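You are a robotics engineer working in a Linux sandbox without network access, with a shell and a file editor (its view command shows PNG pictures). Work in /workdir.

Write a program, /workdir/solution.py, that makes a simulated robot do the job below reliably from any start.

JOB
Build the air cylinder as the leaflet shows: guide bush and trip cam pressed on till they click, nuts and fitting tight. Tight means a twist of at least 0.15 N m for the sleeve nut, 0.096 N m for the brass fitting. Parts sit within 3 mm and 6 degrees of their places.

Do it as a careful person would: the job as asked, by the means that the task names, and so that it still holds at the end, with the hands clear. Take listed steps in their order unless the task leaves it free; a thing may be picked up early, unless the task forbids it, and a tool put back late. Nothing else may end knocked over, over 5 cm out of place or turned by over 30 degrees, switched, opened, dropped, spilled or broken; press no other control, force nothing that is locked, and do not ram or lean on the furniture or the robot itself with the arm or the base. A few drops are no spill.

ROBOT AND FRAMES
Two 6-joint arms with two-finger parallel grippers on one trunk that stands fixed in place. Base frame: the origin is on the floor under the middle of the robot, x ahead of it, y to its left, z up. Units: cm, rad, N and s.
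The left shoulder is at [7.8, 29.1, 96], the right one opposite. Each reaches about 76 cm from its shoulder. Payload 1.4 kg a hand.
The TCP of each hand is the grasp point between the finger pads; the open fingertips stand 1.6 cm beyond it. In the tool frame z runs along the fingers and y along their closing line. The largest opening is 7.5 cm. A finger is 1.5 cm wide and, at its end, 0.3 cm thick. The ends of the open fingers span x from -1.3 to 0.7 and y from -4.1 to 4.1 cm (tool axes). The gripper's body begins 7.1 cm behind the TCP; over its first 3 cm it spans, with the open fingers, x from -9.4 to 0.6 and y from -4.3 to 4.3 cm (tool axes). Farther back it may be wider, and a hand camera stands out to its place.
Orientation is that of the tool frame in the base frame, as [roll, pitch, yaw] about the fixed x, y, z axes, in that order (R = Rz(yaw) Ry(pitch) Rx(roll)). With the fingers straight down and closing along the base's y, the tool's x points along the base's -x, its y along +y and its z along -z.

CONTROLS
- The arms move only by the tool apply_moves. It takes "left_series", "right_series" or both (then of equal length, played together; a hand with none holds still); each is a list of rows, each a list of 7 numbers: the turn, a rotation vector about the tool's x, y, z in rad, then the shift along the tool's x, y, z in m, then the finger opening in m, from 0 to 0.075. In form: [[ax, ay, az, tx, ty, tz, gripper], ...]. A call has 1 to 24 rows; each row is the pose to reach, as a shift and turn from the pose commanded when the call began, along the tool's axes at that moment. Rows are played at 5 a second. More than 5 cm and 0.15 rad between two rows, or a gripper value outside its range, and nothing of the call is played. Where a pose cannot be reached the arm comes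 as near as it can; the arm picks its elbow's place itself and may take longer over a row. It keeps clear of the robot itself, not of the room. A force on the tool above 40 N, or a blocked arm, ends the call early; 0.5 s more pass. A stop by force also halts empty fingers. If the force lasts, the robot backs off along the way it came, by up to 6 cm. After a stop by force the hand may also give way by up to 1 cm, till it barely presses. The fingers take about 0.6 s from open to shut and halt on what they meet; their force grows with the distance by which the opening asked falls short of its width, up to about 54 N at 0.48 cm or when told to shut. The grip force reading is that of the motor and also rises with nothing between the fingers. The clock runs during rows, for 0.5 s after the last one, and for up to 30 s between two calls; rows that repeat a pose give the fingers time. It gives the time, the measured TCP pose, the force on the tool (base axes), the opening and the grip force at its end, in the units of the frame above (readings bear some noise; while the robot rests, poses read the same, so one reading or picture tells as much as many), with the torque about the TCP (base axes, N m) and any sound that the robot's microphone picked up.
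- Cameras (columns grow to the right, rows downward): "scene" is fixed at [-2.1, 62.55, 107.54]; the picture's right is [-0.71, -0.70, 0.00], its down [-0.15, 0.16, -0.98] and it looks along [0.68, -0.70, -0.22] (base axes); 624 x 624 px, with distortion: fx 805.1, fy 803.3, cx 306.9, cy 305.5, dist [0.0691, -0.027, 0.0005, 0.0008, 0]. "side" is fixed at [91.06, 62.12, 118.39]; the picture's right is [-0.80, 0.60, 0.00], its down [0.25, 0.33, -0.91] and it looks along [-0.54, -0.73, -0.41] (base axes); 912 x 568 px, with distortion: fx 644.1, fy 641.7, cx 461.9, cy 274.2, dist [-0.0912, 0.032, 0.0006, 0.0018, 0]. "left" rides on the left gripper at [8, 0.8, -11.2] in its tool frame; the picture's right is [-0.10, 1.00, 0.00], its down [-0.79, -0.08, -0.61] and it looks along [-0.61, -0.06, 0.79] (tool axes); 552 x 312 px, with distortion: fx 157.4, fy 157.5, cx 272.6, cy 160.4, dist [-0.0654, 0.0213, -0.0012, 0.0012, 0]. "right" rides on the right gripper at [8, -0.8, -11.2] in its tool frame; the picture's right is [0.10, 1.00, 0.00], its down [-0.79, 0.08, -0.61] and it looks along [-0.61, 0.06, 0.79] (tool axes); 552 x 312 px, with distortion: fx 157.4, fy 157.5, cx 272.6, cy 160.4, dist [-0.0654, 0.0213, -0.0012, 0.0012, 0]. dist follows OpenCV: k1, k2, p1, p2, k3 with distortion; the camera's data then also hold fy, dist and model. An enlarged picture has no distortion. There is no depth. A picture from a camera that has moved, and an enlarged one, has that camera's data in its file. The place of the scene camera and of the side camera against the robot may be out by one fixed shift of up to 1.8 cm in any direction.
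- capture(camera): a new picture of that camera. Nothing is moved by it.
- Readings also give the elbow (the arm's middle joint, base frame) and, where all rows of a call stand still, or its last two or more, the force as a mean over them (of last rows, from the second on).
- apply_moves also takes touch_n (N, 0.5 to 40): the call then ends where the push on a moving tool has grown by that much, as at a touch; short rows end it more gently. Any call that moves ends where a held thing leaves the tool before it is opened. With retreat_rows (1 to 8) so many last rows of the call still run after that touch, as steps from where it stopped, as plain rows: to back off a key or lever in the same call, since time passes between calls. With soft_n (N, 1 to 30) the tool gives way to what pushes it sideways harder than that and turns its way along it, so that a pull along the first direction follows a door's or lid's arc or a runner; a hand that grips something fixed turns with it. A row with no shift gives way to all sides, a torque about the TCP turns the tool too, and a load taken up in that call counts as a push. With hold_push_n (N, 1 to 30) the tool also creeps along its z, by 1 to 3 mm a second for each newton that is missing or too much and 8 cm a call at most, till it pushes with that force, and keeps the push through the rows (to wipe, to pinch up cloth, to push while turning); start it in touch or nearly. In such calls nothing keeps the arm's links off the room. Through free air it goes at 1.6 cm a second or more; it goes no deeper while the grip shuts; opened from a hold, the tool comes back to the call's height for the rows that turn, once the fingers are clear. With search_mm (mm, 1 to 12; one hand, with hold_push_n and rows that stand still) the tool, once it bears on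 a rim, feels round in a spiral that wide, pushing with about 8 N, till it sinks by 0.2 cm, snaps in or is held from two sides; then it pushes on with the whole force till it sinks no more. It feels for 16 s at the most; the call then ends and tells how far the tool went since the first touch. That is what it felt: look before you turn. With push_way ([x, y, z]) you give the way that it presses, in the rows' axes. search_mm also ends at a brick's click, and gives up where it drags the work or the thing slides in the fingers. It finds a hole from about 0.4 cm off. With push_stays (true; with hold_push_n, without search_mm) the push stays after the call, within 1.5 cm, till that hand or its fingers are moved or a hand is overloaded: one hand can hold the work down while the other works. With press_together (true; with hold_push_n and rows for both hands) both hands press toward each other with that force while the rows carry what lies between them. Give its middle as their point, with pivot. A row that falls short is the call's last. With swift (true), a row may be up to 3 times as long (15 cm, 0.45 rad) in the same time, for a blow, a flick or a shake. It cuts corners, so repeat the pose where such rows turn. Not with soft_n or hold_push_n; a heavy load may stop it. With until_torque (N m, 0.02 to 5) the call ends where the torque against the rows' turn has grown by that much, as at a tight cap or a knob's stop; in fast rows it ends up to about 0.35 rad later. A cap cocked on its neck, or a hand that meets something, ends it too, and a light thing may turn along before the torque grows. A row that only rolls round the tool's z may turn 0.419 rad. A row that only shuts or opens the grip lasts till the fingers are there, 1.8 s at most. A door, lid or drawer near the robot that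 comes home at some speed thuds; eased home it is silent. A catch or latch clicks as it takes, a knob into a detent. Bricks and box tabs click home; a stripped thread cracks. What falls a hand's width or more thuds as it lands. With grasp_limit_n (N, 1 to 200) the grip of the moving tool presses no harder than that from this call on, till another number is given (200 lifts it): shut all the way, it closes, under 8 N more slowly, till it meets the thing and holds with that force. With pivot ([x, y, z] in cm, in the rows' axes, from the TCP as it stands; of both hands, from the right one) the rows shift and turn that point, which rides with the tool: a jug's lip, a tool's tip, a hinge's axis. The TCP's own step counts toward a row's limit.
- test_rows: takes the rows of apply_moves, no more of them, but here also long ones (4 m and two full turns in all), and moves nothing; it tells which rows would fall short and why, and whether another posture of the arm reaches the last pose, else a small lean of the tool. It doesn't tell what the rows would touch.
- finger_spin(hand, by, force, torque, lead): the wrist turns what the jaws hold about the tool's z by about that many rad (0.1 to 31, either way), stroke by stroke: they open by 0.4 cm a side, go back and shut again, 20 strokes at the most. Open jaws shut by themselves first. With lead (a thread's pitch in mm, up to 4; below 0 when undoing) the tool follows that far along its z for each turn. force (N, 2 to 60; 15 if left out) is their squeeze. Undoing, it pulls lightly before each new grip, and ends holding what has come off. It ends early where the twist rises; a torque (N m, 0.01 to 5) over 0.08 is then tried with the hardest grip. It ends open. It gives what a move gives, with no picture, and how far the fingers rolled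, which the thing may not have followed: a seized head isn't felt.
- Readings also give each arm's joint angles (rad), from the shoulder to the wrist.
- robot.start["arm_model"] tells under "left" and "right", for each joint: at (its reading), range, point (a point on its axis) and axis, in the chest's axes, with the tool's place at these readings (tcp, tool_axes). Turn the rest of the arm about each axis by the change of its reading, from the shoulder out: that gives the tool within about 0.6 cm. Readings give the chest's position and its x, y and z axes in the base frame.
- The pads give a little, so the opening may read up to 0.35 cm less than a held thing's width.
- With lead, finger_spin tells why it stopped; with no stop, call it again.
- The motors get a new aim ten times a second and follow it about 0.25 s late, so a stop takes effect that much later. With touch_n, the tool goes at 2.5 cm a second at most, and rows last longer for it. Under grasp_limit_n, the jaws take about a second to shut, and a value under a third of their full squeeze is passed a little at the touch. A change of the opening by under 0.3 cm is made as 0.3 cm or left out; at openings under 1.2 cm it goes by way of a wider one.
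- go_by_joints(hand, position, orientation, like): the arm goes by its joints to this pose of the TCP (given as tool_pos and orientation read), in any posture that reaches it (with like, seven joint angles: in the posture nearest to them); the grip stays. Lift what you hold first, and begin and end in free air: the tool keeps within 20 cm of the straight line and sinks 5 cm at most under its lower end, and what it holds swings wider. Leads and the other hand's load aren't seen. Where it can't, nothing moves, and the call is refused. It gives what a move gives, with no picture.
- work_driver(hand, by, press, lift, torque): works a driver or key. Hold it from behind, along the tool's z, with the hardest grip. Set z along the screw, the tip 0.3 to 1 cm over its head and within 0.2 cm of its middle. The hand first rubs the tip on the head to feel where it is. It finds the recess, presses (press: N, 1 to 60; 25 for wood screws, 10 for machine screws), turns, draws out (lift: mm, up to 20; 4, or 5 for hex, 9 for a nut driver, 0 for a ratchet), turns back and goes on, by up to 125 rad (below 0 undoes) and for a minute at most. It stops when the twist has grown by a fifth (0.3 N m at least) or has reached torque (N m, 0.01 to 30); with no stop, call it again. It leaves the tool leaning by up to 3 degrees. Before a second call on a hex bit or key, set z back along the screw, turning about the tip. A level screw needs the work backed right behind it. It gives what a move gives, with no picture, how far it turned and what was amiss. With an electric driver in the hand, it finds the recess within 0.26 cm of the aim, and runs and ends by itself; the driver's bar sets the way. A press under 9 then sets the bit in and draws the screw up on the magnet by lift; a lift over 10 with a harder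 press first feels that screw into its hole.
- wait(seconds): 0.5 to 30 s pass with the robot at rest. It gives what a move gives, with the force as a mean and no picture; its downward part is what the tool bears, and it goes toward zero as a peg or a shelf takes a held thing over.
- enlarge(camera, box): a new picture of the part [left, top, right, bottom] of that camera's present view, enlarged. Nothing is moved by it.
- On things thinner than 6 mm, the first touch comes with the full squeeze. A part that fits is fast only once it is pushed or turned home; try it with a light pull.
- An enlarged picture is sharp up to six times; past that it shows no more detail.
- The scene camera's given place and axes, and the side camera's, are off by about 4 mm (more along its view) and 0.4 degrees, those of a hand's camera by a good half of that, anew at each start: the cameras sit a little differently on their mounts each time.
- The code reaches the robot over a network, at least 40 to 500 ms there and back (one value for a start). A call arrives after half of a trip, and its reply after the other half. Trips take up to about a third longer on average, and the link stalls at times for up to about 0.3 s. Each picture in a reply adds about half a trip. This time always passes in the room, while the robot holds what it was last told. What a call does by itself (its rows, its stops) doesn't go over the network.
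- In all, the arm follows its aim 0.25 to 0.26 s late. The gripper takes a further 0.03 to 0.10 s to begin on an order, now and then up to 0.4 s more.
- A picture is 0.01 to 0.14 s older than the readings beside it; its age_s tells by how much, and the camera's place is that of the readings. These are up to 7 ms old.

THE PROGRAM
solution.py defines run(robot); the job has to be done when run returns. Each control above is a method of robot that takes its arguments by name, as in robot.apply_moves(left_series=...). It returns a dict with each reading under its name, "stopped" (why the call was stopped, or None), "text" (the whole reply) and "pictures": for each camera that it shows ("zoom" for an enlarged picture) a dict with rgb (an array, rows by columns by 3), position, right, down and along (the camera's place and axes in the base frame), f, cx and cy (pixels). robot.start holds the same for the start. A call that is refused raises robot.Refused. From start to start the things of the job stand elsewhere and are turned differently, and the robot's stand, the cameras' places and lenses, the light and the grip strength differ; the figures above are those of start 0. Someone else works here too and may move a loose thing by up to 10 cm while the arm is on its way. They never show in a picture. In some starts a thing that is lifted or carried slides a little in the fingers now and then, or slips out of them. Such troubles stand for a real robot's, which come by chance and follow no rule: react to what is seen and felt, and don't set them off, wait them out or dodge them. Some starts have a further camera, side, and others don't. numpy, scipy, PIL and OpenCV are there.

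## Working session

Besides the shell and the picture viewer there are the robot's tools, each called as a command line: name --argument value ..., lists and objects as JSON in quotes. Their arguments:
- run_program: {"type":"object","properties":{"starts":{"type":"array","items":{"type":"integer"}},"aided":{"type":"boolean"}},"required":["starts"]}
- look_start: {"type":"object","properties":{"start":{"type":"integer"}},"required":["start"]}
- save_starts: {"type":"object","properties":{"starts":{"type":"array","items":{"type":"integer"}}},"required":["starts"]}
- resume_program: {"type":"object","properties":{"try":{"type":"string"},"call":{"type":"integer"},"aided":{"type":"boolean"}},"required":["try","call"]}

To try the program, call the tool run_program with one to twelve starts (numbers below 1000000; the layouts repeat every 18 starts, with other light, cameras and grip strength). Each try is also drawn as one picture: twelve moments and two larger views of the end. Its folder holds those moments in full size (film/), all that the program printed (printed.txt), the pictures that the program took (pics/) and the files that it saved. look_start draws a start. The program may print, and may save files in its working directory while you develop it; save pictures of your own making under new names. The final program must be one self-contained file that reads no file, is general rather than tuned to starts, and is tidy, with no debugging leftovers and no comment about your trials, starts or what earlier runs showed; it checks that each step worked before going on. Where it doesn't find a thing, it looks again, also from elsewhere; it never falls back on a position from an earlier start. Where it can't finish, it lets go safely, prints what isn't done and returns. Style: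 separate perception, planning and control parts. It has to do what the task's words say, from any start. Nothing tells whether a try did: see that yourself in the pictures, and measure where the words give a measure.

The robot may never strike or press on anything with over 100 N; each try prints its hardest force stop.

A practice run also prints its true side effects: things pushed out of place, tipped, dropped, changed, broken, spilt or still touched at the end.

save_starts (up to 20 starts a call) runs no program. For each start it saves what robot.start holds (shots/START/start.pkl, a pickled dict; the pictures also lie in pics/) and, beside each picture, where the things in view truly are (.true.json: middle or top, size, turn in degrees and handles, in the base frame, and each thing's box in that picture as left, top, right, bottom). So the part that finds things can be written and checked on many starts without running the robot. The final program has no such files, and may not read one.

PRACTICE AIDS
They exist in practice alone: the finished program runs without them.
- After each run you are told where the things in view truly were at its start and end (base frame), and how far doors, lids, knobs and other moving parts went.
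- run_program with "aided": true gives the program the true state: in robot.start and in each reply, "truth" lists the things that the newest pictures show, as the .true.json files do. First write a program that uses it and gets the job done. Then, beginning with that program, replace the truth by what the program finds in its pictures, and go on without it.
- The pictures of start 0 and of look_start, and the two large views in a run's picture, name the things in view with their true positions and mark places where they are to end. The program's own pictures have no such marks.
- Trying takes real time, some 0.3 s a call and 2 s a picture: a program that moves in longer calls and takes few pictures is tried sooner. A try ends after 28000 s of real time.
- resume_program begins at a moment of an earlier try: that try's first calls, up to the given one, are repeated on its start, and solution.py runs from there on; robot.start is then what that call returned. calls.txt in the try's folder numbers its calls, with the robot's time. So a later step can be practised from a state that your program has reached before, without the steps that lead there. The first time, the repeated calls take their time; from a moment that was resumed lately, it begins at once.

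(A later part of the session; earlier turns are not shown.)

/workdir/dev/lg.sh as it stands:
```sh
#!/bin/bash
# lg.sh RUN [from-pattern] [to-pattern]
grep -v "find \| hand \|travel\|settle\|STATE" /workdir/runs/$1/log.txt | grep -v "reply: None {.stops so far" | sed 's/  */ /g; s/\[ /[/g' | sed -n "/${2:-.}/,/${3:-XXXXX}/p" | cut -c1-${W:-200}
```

```bash
cd /workdir; W=170 dev/lg.sh 024_start49 "STEP 2 " "STEP 3 " | grep -v "check \|peck" | head -32; echo; W=170 dev/lg.sh 024_start62 "STEP 3 " "STEP 4 " | grep -v "check \|peck" | head -20; echo;  W=170 dev/lg.sh 024_start70 "STEP 1 " "STEP 2 " | grep -v "check \|peck" | head -20
```

```text
 630 198 #121 STEP 2 put in a barrel
 630 198 #121 misfit barrel 45.00 
 642 198 #121 PLAN barrel 4.4 [r t50 l50 r2 c0.6 at [10.3 8.7 4.2]] [r t50 l50 r10 c3.0 at [0. 0. 10.3]]
 660 212 #128 lying barrel merit 0.87 [-0.008 -0.026 -0.001 -0.008 0.005 -0. ] | at [10.29 8.7 4.21] tilt 0.2 | true [10.3 8.7 4.2] tilt 0
 664 221 #131 grip width 4.32 of 4.40 force 16.3
 678 226 #138 held barrel merit 1.33 n 602 [-0.202 0.132 -0.124 -0.007 0.007 0.009] | at [0.17 -0.07 20.43] tilt 0.8 | true [0.2 -0.1 20.4] tilt 1
 690 232 #144 held barrel merit 1.15 n 716 [0.02 -0.088 -0.057 -0.009 -0.007 0.011] | at [-0.3 -0.2 11.25] tilt 1.1 | true [-0.3 -0.2 11.2] tilt 1
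 701 236 #150 held barrel merit 1.26 n 635 [-0.017 0.061 0.042 0.007 0.004 -0.009] | at [-0.12 0.03 10.26] tilt 0.6 | true [-0.1 0. 10.3] tilt 1
 701 236 #150 centre [-0.157 0.011 -0.035]
 717 243 #158 held barrel merit 1.15 n 645 [0.017 -0.007 0.007 -0. -0. 0. ] | at [-0.01 0.04 10.36] tilt 0.8 | true [0. 0. 10.4] tilt 1
 717 243 #158 centre [-0.059 0.016 0.065]
 727 243 #163 held barrel merit 1.17 n 646 [-0.008 0. 0.004 -0. -0. 0. ] | at [-0.02 0.04 10.34] tilt 0.8 | true [0. 0. 10.3] tilt 1
 727 243 #163 insert 0 miss [-0.068 0.012 0.044] tilt 0.01 F [0.1, 0.5, 0.6]
 744 254 #170 lying barrel merit 0.80 [0.02 -1.61 1.125 -0.218 0. 0. ] | at [0.02 -1.61 8.52] tilt 12.5 | true [0. 0. 7.4] tilt 0
 744 254 #170 misfit barrel 5.37 
 792 254 #170 PLAN barrel 10.7 [r t51 l60 r2 c3.4 at [0. -1.6 8.5]] [r t59 l60 r10 c0.6 at [-5.5 24. 4.2]]
 818 278 #176 lying barrel merit 0.79 [0.01 0.14 -0.106 0.214 -0.049 0.011] | at [0.03 -1.47 8.42] tilt 2.9 | true [0.4 0. 7.6] tilt 5
 818 278 #176 misfit barrel 4.90 
 849 278 #176 PLAN barrel 4.1 [r t42 l40 r12 c1.1 at [0. -1.5 8.4]] [r t40 l40 r10 c2.5 at [0. 0. 10.3]]
 880 295 #182 lying barrel merit 0.80 [0.265 0.058 0.061 -0.214 0.049 -0.011] | at [0.29 -1.41 8.48] tilt 12.5 | true [0. 0. 7.4] tilt 0
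 880 295 #182 misfit barrel 4.81 
 925 295 #182 PLAN barrel 11.1 [r t51 l60 r2 c3.9 at [0.3 -1.4 8.5]] [r t59 l60 r10 c0.6 at [-5.5 24. 4.2]]
 949 315 #188 lying barrel merit 0.74 [-0.293 -0.094 -0.058 0.205 -0.032 0.007] | at [0. -1.51 8.42] tilt 2.0 | true [0.5 0. 7.6] tilt 7
 949 315 #188 misfit barrel 5.02 
 969 315 #188 PLAN barrel 4.2 [r t41 l40 r12 c1.1 at [0. -1.5 8.4]] [r t40 l40 r10 c2.9 at [0. 0. 10.3]]
1014 341 #197 lying barrel merit 0.78 [0.278 -0.213 0.126 -0.204 0.031 -0.007] | at [0.28 -1.72 8.55] tilt 12.5 | true [0. -0.1 7.4] tilt 0
1014 341 #197 misfit barrel 5.81 
1043 341 #197 PLAN barrel 10.0 [r t73 l80 r12 c2.4 at [0.3 -1.7 8.5]] [r t80 l80 r2 c0.7 at [-5.5 24. 4.2]]
1139 362 #203 lying barrel merit 0.96 [-0.003 -0.037 0.008 -0. -0. 0. ] | at [0.28 -1.76 8.56] tilt 12.5 | true [0. -0.1 7.4] tilt 0
1165 376 #207 SETBACK the fingers met something on their way down
1165 376 #207 misfit barrel 5.93 
1220 376 #207 PLAN barrel 9.8 [r t51 l60 r12 c2.6 at [0.3 -1.8 8.6]] [r t59 l60 r6 c0.6 at [-5.5 24. 4.2]]

1225 255 #160 STEP 3 put in a piston
1225 255 #160 misfit piston 72.75 
1229 255 #160 PLAN piston 9.1 [l t50 l140 r4 c0.6 at [22.9 23.4 0.5]] [l t43 l140 r2 c0.2 at [3.5 24. 1.2]]
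1245 269 #167 lying piston merit 0.64 [-0. -0.004 -0.01 0.001 0.007 0.003] | at [22.87 23.42 0.46] tilt 97.1 | true [22.8 23.4 0.5] tilt 97
1250 275 #170 grip width 1.08 of 1.16 force 57.0
1261 280 #175 held piston merit 0.84 n 558 [0.005 0.084 -0.046 -0.008 0.004 -0.007] | at [3.17 24.07 3.25] tilt 97.8 | true [3.1 24. 3.3] tilt 97
1273 286 #182 lying piston merit 0.53 [0.376 -0.386 0.9 0.016 0.256 0.161] | at [4.08 23.56 2.39] tilt 110.5 | true [3.6 24.8 1.3] tilt 97
1283 292 #187 lying piston merit 0.41 [1.076 0.568 -0.708 -0.003 -0.171 -0.029] | at [4.78 24.52 0.78] tilt 86.2 | true [3.6 24.8 1.3] tilt 97
1283 292 #187 SETBACK the piston is not where it should be
1372 331 #236 misfit piston 55.63 
1374 331 #236 PLAN piston 4.8 [r t31 l110 r4 c0.0 at [3.7 24.8 1.3]] [r t13 l110 r2 c0.1 at [-4. -21. 1.2]]
1401 361 #242 lying piston merit 0.83 [-0.055 0.018 0.02 0.003 0.01 0.011] | at [3.65 24.78 1.3 ] tilt 97.4 | true [3.6 24.8 1.3] tilt 97
1407 367 #245 grip width 1.11 of 1.16 force 57.0
1428 378 #251 held piston merit 0.88 n 660 [-0.092 -0.005 0.074 0.001 0.006 0.002] | at [-4.07 -20.68 3.6 ] tilt 97.1 | true [-4.1 -20.8 3.7] tilt 96
1441 384 #258 lying piston merit 0.94 [-0.57 0.016 -0.152 -0.019 -0.008 -0.061] | at [-4.58 -20.97 1.1 ] tilt 98.0 | true [-4.6 -21.1 1.3] tilt 97
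1441 384 #258 misfit piston 47.70 
1442 384 #258 PLAN piston 4.6 [r t1 l-100 r2 c0.0 at [-4.6 -21. 1.1]] [r t3 l-100 r2 c0.1 at [-4. -21. 1.2]]
1454 395 #263 lying piston merit 1.07 [-0.031 -0.031 0.242 0.053 -0.002 0.008] | at [-4.61 -21. 1.34] tilt 95.0 | true [-4.6 -21.1 1.3] tilt 97
1457 398 #265 grip width 1.11 of 1.16 force 56.9
1463 401 #269 held piston merit 0.97 n 124 [-0.058 0.009 0.222 0.001 -0.067 -0.003] | at [-3.97 -21.25 3.54] tilt 100.3 | true [-4. -21.3 3.7] tilt 98

 409 53 #55 STEP 1 put in a buffer ring
 409 53 #55 misfit buffer ring 73.59 
 492 53 #55 PLAN buffer ring 13.8 [l t52 l52 r2 c0.1 at [11.7 14.2 0.5]] [l t52 l53 r2 c0.1 at [-10. -18. 0.5]]
 513 93 #61 lying buffer ring merit 1.23 [0.005 0.002 0.007 -0.004 -0.006 -0. ] | at [11.7 14.2 0.5] tilt 179.9 | true [11.7 14.2 0.5] tilt 0
 517 98 #63 grip width 3.04 of 3.20 force 7.2
 531 105 #69 held buffer ring merit 1.08 n 566 [-0.125 0.03 -0.101 -0.012 0.006 0.016] | at [-10.17 -18.07 3.1 ] tilt 1.2 | true [-10.1 -18.1 3.1] tilt 1
 541 111 #77 lying buffer ring merit 1.30 [0.095 0.07 -0.121 -0.02 -0.012 0.001] | at [-10.07 -17.95 0.5 ] tilt 0.3 | true [-10.1 -17.9 0.5] tilt 0
 541 111 #77 misfit buffer ring 82.32 
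 593 111 #77 PLAN buffer ring 10.0 [r t52 l53 r6 c0.1 at [-10.1 -18. 0.5]] [r t52 l53 r2 c1.2 at [0. -6.2 3.6]]
 630 137 #84 lying buffer ring merit 1.17 [-0.006 0.002 -0.002 0.003 0. -0. ] | at [-10.07 -17.95 0.5 ] tilt 0.3 | true [-10.1 -17.9 0.5] tilt 0
 636 149 #88 grip width 3.07 of 3.20 force 5.0
 647 153 #93 held buffer ring merit 1.11 n 612 [0.082 0.009 0.018 -0.001 0.002 0.002] | at [0.04 -6.47 6.12] tilt 0.5 | true [0. -6.5 6.1] tilt 1
 659 161 #101 lying buffer ring merit 1.16 [0.04 0.033 0.122 0.006 -0.002 0.001] | at [0.06 -6.12 3.7 ] tilt 0.1 | true [0. -6.1 3.7] tilt 0
 659 161 #101 misfit buffer ring 24.47 
 697 161 #101 PLAN buffer ring 4.9 [r t50 l-50 r2 c1.6 at [0.1 -6.1 3.7]] [r t49 l-50 r12 c2.6 at [0. 0. 4.3]]
 712 180 #107 lying buffer ring merit 1.00 [-0.002 -0.024 -0.015 -0.002 -0.003 0. ] | at [0.05 -6.14 3.69] tilt 0.3 | true [0. -6.1 3.7] tilt 0
 715 187 #110 grip width 3.07 of 3.20 force 4.9
 739 200 #119 held buffer ring merit 0.89 n 559 [0.189 0.047 -0.167 -0.023 -0.007 -0.028] | at [-0.17 0.01 17.04] tilt 2.4 | true [-0.1 0.1 17. ] tilt 0
 739 200 #119 SETBACK the buffer ring has moved in the fingers
 739 200 #119 FROM HAND buffer ring goals [r t50 l-50 r12 c4.9 at [0. 0. 5.2]]
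```

```bash
cd /workdir; W=200 dev/lg.sh 024_start47 "STEP 23 " "STEP 24 " | grep -v "check \|peck" | cut -c1-150| head -32; echo; W=170 dev/lg.sh 024_start36 "STEP 23 " "STEP 24 " | grep -v "check \|peck" | head -14; echo;  W=170 dev/lg.sh 024_start39 "STEP 11 " "STEP 12 " | grep -v "check \|peck\| turn \|grip width" | head -32
```

```text
6265 2360 #1226 STEP 23 press on the trip cam
6265 2360 #1226 misfit trip cam 68.01 
6267 2360 #1226 PLAN trip cam 1.2 [r t39 l40 r2 c0.1 at [-18.1 -9.4 1.2]] [r t40 l40 r2 c1.0 at [0. 0. 16.9]]
6284 2381 #1233 lying trip cam merit 1.11 [0.045 -0.034 -0.015 -0.007 -0.01 0.001] | at [-18.06 -9.43 1.19] tilt 0.3 | true [-18.1 -9.4 1.2] tilt 0
6288 2388 #1235 grip width 2.28 of 2.40 force 54.1
6307 2394 #1242 held trip cam merit 0.89 n 338 [-0.097 0.005 -0.01 0. -0.001 -0. ] | at [-0.03 0.02 19.52] tilt 0.6 | true [-0.1 -0.1 19.5] tilt 0
6307 2394 #1242 guide guide bush merit 1.00 n 185 [0.131 -0.002 -0.079 0.002 -0.006 -0. ] | at [0.18 0.02 14.25] tilt 0.7 | true [0.1 -0.1 14.4] tilt 
6380 2431 #1260 held trip cam merit 1.01 n 298 [-0.019 0.012 0.036 -0.006 0.001 0.005] | at [0.27 0.05 16.9 ] tilt 0.8 | true [0.2 -0.1 16.9] tilt 0
6380 2431 #1260 insert 0 miss [0.276 0.064 -0.003] tilt 0.01 F [-1.4, -0.5, 1.7]
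6399 2439 #1267 lying trip cam merit 0.75 [0.207 -0.015 0.017 0.017 -0.01 -0.001] | at [0.21 -0.01 16.92] tilt 1.1 | true [0.2 -0.1 16.9] tilt 0
6399 2439 #1267 misfit trip cam 0.69 IN
6412 2450 #1273 lying trip cam merit 0.77 [0.042 0.06 -0.05 -0.01 0. -0. ] | at [0.25 0.04 16.87] tilt 0.7 | true [0.2 -0.1 16.9] tilt 0
6429 2473 #1281 bear 14 F [-1.1, 0.3, 18.9] T [0.0, 0.05, 0.01] at [-0.261 0.003 19.12 ] 1 | true [0.1 -0.1 14.3] yaw -121.0 tilt 0 | true [0.3 -0.1 1
6433 2475 #1282 bear 18 F [-0.5, -0.2, 22.1] T [-0.02, 0.02, 0.04] at [-0.441 -0.089 18.805] 1 | true [0.1 -0.1 14.3] yaw -121.0 tilt 0 | true [0.3 -0
6438 2477 #1283 bear 22 F [0.7, -0.1, 24.3] T [0.01, -0.02, 0.0] at [-0.453 -0.141 18.467] 1 | true [0.1 -0.1 14.3] yaw -121.0 tilt 0 | true [0.3 -0.1
6442 2479 #1284 bear 26 F [0.3, 0.0, 28.0] T [0.0, -0.03, 0.03] at [-0.509 -0.157 18.113] 1 | true [0.1 -0.1 14.3] yaw -121.0 tilt 0 | true [0.3 -0.1 
6447 2481 #1285 bear 30 F [-0.3, 1.8, 33.0] T [-0.02, -0.05, 0.01] at [-0.574 -0.123 17.948] 1 | true [0.1 -0.1 14.3] yaw -121.0 tilt 0 | true [0.3 -0
6458 2489 #1289 SETBACK the trip cam does not click
6468 2492 #1295 lying trip cam merit 0.86 [-0.141 -0.017 -0.063 0.005 0.002 0. ] | at [0.11 0.03 16.8 ] tilt 0.8 | true [0.2 -0.1 16.8] tilt 0
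6483 2511 #1302 reply: None {'heard': 'snap'}
6483 2511 #1302 bear 14 F [-1.6, -0.8, 20.3] T [-0.01, 0.04, 0.02] at [-0.407 -0.394 19.092] 2 | true [0.1 -0.1 14.3] yaw -121.0 tilt 0 | true [0.2 0.
6502 2518 #1311 lying trip cam merit 0.81 [0.067 0.058 0.019 0.013 -0.007 0. ] | at [0.07 0.06 16.82] tilt 0.8 | true [0.1 -0.1 16.8] tilt 0
6502 2518 #1311 STEP 24 screw on a brass fitting

6159 2284 #1416 STEP 23 press on the trip cam
6159 2284 #1416 misfit trip cam 81.78 
6163 2284 #1416 PLAN trip cam 4.9 [r t4 l-100 r2 c0.0 at [-23.5 -6.9 0.4]] [r t9 l-100 r2 c0.1 at [-7. -22.5 1.2]]
6211 2303 #1422 lying trip cam merit 0.33 [-0.057 0.019 0.067 0.129 -0.062 0.003] | at [-23.59 -6.93 0.46] tilt 112.9 | true [-23.5 -6.9 0.4] tilt 123
6226 2311 #1428 lying trip cam merit 0.39 [-0.013 0.095 -0.01 0.127 -0.033 -0.097] | at [-23.54 -6.85 0.38] tilt 112.0 | true [-23.5 -6.9 0.4] tilt 123
6226 2311 #1428 SETBACK the trip cam is not where it should be
6321 2388 #1484 misfit trip cam 81.74 
6327 2388 #1484 PLAN trip cam 5.0 [l t33 l-90 r2 c0.1 at [-23.5 -7. 0.4]] [l t0 l-90 r2 c0.1 at [-5.5 18. 1.2]]
6345 2413 #1491 lying trip cam merit 0.99 [0.005 0.014 0.026 0.006 0.005 -0.008] | at [-23.51 -6.95 0.42] tilt 122.9 | true [-23.5 -6.9 0.4] tilt 123
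6349 2420 #1494 grip width 2.29 of 2.40 force 53.8
6366 2427 #1500 held trip cam merit 0.87 n 438 [-0.084 0.027 -0.031 -0. 0.024 -0.013] | at [-5.8 18.09 3.45] tilt 88.8 | true [-5.7 18.1 3.4] tilt 89
6382 2436 #1508 lying trip cam merit 0.81 [-0.159 0.062 0.21 -0.014 0. -0.01 ] | at [-5.93 18.12 1.22] tilt 89.6 | true [-5.9 18.1 1.2] tilt 90
6382 2436 #1508 misfit trip cam 63.56 
6383 2436 #1508 PLAN trip cam 1.7 [l t29 l60 r2 c0.0 at [-5.9 18.1 1.2]] [l t59 l60 r2 c0.9 at [0. 0. 16.9]]

2524 694 #528 STEP 11 screw on a sleeve nut
2524 694 #528 misfit sleeve nut 63.64 
2527 694 #528 PLAN sleeve nut 1.0 [r t19 l70 r2 c0.5 at [-7.7 -3.5 1.1]] [r t70 l70 r2 c0.4 at [2.2 2.2 15.7]]
2544 708 #534 lying sleeve nut merit 0.81 [0.107 0.233 0.031 0.009 0.017 -0.002] | at [-7.58 -3.25 1.1 ] tilt 88.1 | true [-7.6 -3.2 1.1] tilt 90
2556 721 #538 reply: stopped in row 10 (right hand): the held thing left the tool; the commanded pose is now the measured one {}
2559 723 #539 SETBACK the sleeve nut slipped out of the fingers
2665 793 #594 misfit sleeve nut 63.66 
2717 793 #594 PLAN sleeve nut 9.2 [l t31 l0 r4 c1.9 at [-5.8 4.1 1.3]] [l t11 l0 r4 c0.1 at [2. 24. 1.1]]
2759 839 #601 lying sleeve nut merit 0.77 [-0.041 0.008 0.02 0.009 0.002 -0.008] | at [-5.83 4.07 1.08] tilt 89.5 | true [-5.8 4.1 1.1] tilt 90
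2814 863 #613 held sleeve nut merit 0.88 n 542 [-0.158 0.08 0.113 -0.123 -0.007 -0. ] | at [2.22 24.03 4.74] tilt 97.3 | true [2.2 23.9 4.7] tilt 96
2838 874 #621 lying sleeve nut merit 0.69 [-0.09 -0.033 0.122 0.006 -0. -0.004] | at [1.8 23.96 1.09] tilt 91.3 | true [1.8 23.9 1.1] tilt 90
2838 874 #621 misfit sleeve nut 63.58 
2848 874 #621 PLAN sleeve nut 4.5 [r t15 l-166 r4 c0.0 at [9.9 -6.5 1.1]] [r t44 l-177 r4 c0.2 at [-16. 15. 1.1]]
2874 900 #628 lying sleeve nut merit 0.73 [0.105 0.186 -0.02 0.007 0.011 -0.006] | at [9.97 -6.34 1.06] tilt 90.5 | true [10. -6.3 1.1] tilt 90
2912 921 #639 held sleeve nut merit 1.03 n 440 [-0.023 0.047 -0.046 0.015 0.001 0.002] | at [-15.85 14.9 4.98] tilt 89.5 | true [-15.8 14.9 5. ] tilt 90
2933 931 #647 lying sleeve nut merit 0.45 [-0.09 0.266 0.348 0.007 -0.014 -0.035] | at [-16.08 15.32 1.36] tilt 88.7 | true [-16.4 15.9 1.1] tilt 90
2947 941 #653 lying sleeve nut merit 0.36 [-0.514 0.35 0.415 0.136 -0.24 -0.287] | at [-16.51 15.4 1.43] tilt 74.0 | true [-16.4 15.9 1.1] tilt 90
2947 941 #653 SETBACK the sleeve nut is not where it should be
3055 1010 #707 misfit sleeve nut 72.56 
3055 1010 #707 PLAN sleeve nut 0.2 [l t31 l60 r6 c0.0 at [1.8 24. 1.1]] [l t59 l60 r4 c0.1 at [2.2 2.2 15.7]]
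3073 1030 #713 lying sleeve nut merit 0.77 [-0.001 -0.026 0. -0.011 0. -0.005] | at [1.8 23.94 1.1 ] tilt 90.7 | true [1.8 23.9 1.1] tilt 90
3109 1049 #724 held sleeve nut merit 0.88 n 317 [-0.097 -0.002 0.043 -0.005 -0.008 0.009] | at [2.2 2.16 19.51] tilt 0.4 | true [2.2 2.2 19.5] tilt 1
3127 1057 #730 held sleeve nut merit 0.85 n 360 [0.033 -0.008 -0.024 0.001 -0.001 -0.002] | at [2.25 2.22 17.13] tilt 0.5 | true [2.3 2.2 17.2] tilt 1
3154 1068 #738 held sleeve nut merit 0.79 n 381 [0.026 0.017 -0.053 -0.002 0.009 0.002] | at [2.21 2.24 15.64] tilt 0.4 | true [2.2 2.2 15.7] tilt 0
3155 1068 #738 held sleeve nut merit 0.78 n 380 [0.028 0.017 -0.055 -0.009 0.009 -0.003] | at [2.21 2.24 15.64] tilt 0.3 | true [2.2 2.2 15.7] tilt 0
3155 1068 #738 insert 0 miss [0.008 0.026 -0.057] tilt 0.01 F [0.8, 1.2, 3.4]
3184 1079 #745 lying sleeve nut merit 0.87 [-0.013 0.007 -0.044 -0.002 0.01 0.001] | at [2.19 2.21 15.66] tilt 0.6 | true [2.2 2.2 15.7] tilt 0
3184 1079 #745 misfit sleeve nut 0.07 IN
3185 1079 #745 STROKE [l t40 l40 r4 c1.2 at [2.2 2.2 15.7]] 1.18 -1.57
3201 1091 #751 lying sleeve nut merit 0.91 [0.008 0.024 0.001 0.013 -0.005 -0.001] | at [2.19 2.23 15.66] tilt 0.7 | true [2.2 2.2 15.7] tilt 0
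3904 1224 #790 lying sleeve nut merit 0.93 [0.011 0.017 -0.002 0.007 -0.001 -0.002] | at [2.21 2.22 15.15] tilt 0.4 | true [2.2 2.2 15.2] tilt 0
3904 1224 #790 STEP 12 screw on a sleeve nut
```

```bash
cd /workdir && wc -l src/*.py && cat build.sh && ls dev && cat dev/note.py | head -120
```

```text
    19 src/00_head.py
   248 src/10_geometry.py
    65 src/20_kit.py
    83 src/25_parts.py
    40 src/27_hand.py
    39 src/28_job.py
   262 src/30_vision.py
    85 src/35_fitting.py
   203 src/37_finding.py
    23 src/38_room.py
    81 src/39_scene.py
   158 src/50_kinematics.py
   139 src/55_paths.py
    42 src/58_viewpoints.py
   300 src/60_grasps.py
    73 src/62_turning.py
   197 src/70_arm.py
   150 src/75_eyes.py
   143 src/80_survey.py
   215 src/85_handling.py
   163 src/87_fastening.py
   138 src/90_job.py
  2866 total
#!/bin/bash
cd /workdir && cat src/*.py dev/note.py dev/$1.py > solution.py && python -m pyflakes solution.py 2>/dev/null | head; python -c "import ast;ast.parse(open('/workdir/solution.py').read())"
armdata.pkl
calib.py
cams.pkl
cams2.pkl
cams3.pkl
dimfit.py
e0.py
e1.py
e10.py
e11.py
e12.py
e13.py
e14.py
e15.py
e2.py
e3.py
e4.py
e5.py
e6.py
e7.py
e8.py
e9.py
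ed.py
explib.py
findtest.py
fixed.pkl
grip.pkl
joints.py
lg.sh
lib.py
mock.py
note.py
ortho.py
plantest.py
reeval.py
replay.py
roomfit.py
rooms.pkl
sight.py
tr.py
truthfit.pkl
truthfit.py
washtest.py
why.py
why2.py


import time as _time, pickle, os
_T0 = _time.time()
np.set_printoptions(precision=3, suppress=True, linewidth=220)
_LOG = open("log.txt", "w")
_CALLS = open("trace.txt", "w")
_REPLIES = open("replies.pkl", "wb")
_N = [0, 0, 0.0]
_NAMES = {'buffer ring': RING, 'cylinder barrel': BARREL, 'rodded piston': PISTON, 'return spring': SPRING, 'front cap': CAP,
          'guide bush': BUSH, 'nylon washer': WASHER, 'sleeve nut': NUT, 'trip cam': CAM, 'brass fitting': FITTING}
_TRUTH = {}
os.makedirs("fits", exist_ok=True)


def note(*words):
    print("%4.0f %4.0f #%d" % (_time.time() - _T0, _N[2], _N[0]), *words, file=_LOG, flush=True)


def trace_call(rig, control, arguments, reply):
    _N[0] += 1
    _N[2] = reply.get("time_s", _N[2])
    if reply.get("truth"):
        _TRUTH["now"] = reply["truth"]
    if "origin" not in _TRUTH and rig.robot.start.get("truth"):
        _TRUTH["origin"] = np.mean([t['centre'] for t in rig.robot.start["truth"] if 'washer' in t['name']], 0) + [12.5, 0, -1.1]
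    pickle.dump((_N[0], control, arguments, {k: v for k, v in reply.items() if k not in ("pictures", "text")},
                 {arm.side: arm.command for arm in rig.arms}), _REPLIES)
    _REPLIES.flush()
    if control in ("capture", "enlarge"):
        return
    known = ("stopped", "text", "time_s", "pictures", "truth", "chest")
    extra = {k: v for k, v in reply.items() if not k.startswith(("left_", "right_") + known) and 'joints allow' not in k and k != 'stops so far'}
    side = "left" if "left_series" in arguments or arguments.get("hand") == "left" else "right"
    rows = arguments.get(side + "_series", [])
    print(_N[0], _N[2], control, side, len(rows), np.array(rows[-1:]).ravel() * [1, 1, 1, 100, 100, 100, 100] if rows else "",
          {k: v for k, v in arguments.items() if "series" not in k}, "pos", reply.get(side + "_tool_pos"), "F", reply.get(side + "_wrist_force"),
          "T", reply.get(side + "_torque"), "w", reply.get(side + "_grip_width"), reply.get(side + "_gripper_force"), reply["stopped"], extra, file=_CALLS, flush=True)
    if reply["stopped"] or extra:
        note("   reply:", reply["stopped"], extra)


def trace_truth(kind, pose, arm=None):
    if "origin" not in _TRUTH or "now" not in _TRUTH:
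        return ""
    things = [t for t in _TRUTH["now"] if _NAMES.get(t["name"]) is kind]
    if not things:
        return "truth: none"
    t = min(things, key=lambda t: norm(t["centre"] - _TRUTH["origin"] - pose[:3, 3]))
    extra = {k: v for k, v in t.items() if k not in ("name", "centre", "size", "yaw", "tilt", "foot_top_z", "box")}
    if arm:
        return "| true %s yaw %s tilt %s %s" % ((t["centre"] - _TRUTH["origin"]).round(2), t.get("yaw"), t.get("tilt"), extra or "")
    return "| at %s tilt %.1f | true %s tilt %s" % (pose[:3, 3].round(2), np.degrees(np.arccos(np.clip(pose[2, 2], -1, 1))), (t["centre"] - _TRUTH["origin"]).round(2), t.get("tilt"))


def trace_way(carriage, way):
    carriage.log = way


def trace_found(finder, found):
    return [(round(float(m), 2), p[:3, 3].round(1).tolist(), p[:3, 2].round(1).tolist()) for p, m in found]


def trace_survey(surveyor, views):
    if _N[0] > 70:
        with open("survey_%d.pkl" % _N[0], "wb") as f:
            pickle.dump(dict(views=[view_dict(v) for v in views], room=[p for _, p in surveyor.scene.room],
                             parts=[(p.kind.name, p.pose, p.place is not None) for p in surveyor.scene.parts],
                             truth=_TRUTH.get("now"), origin=_TRUTH.get("origin")), f)


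def trace_step(job, index):
    save_state(job, str(index))


def trace_fit(kind, fit, views):
    tiles_ = []
    for V in views[:4]:
        X, out = fit.pose[:3, 3], 260
        u, k = V.project(X), out / (2 * max(8, (kind.radius + 1.0) * V.scale_at(X)))
        im = cv2.warpAffine(V.rgb, np.array([[k, 0, out / 2 - k * u[0]], [0, k, out / 2 - k * u[1]]]), (out, out), flags=cv2.INTER_CUBIC)
        for q in (V.project(visible_edges(V, kind.shape, fit.pose, [], kind.radius / 12)[0]) - u) * k + out / 2:
            if abs(q).max() < 2e3:
                cv2.circle(im, (int(q[0] * 16), int(q[1] * 16)), 8, (255, 0, 255), -1, cv2.LINE_AA, 4)
        tiles_.append(im)
    if tiles_:
        im = np.hstack(tiles_)
        cv2.putText(im, "%d %.2f" % (_N[0], fit.share / kind.clarity), (3, 14), 0, 0.5, (255, 255, 0), 1)
        cv2.imwrite("fits/%04d.jpg" % _N[0], im[..., ::-1])


def describe(h):
    g = inverse(h.station.pose) @ h.tool
    lean = np.degrees(np.arctan2(g[:3, 2] @ cross(g[:3, 1], Z_AXIS), -g[2, 2]))
    return '[%s t%d l%d r%.0f c%.1f at %s]' % (h.arm.side[0], np.degrees(np.arccos(-h.tool[2, 2])), round(lean), h.rise, h.cost, h.station.pose[:3, 3].round(1))


def view_dict(v):
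    return dict(camera=v.camera, rgb=v.rgb, pose=v.pose, f=v.focal[0], fy=v.focal[1], cx=v.centre[0] + .5, cy=v.centre[1] + .5,
                dist=v.distortion, blockers=[([h.corners for h in s.hulls], p) for s, p in v.blockers])


_SHARED = dict(enumerate([*_NAMES.values(), *[k.shape for k in _NAMES.values()], FIXTURE, SHIRTS, TRUNK, TRAY, LEAFLET, MAT, TABLE, PALM,
                          *FINGERS.values(), *PLACES]))


def save_state(job, name):
    class P(pickle.Pickler):
        def persistent_id(self, obj):
            if obj is job.rig.robot:
                return "robot"
            if isinstance(obj, type) and globals().get(obj.__name__) is obj:
                return "class " + obj.__name__
            return next((str(i) for i, o in _SHARED.items() if o is obj), None)
    job.rig.readings.pop("pictures", None)
    with open("state_%s_%d.pkl" % (name, _N[0]), "wb") as f:
        P(f).dump((job, _TRUTH, _N))
    note("STATE", name)
```

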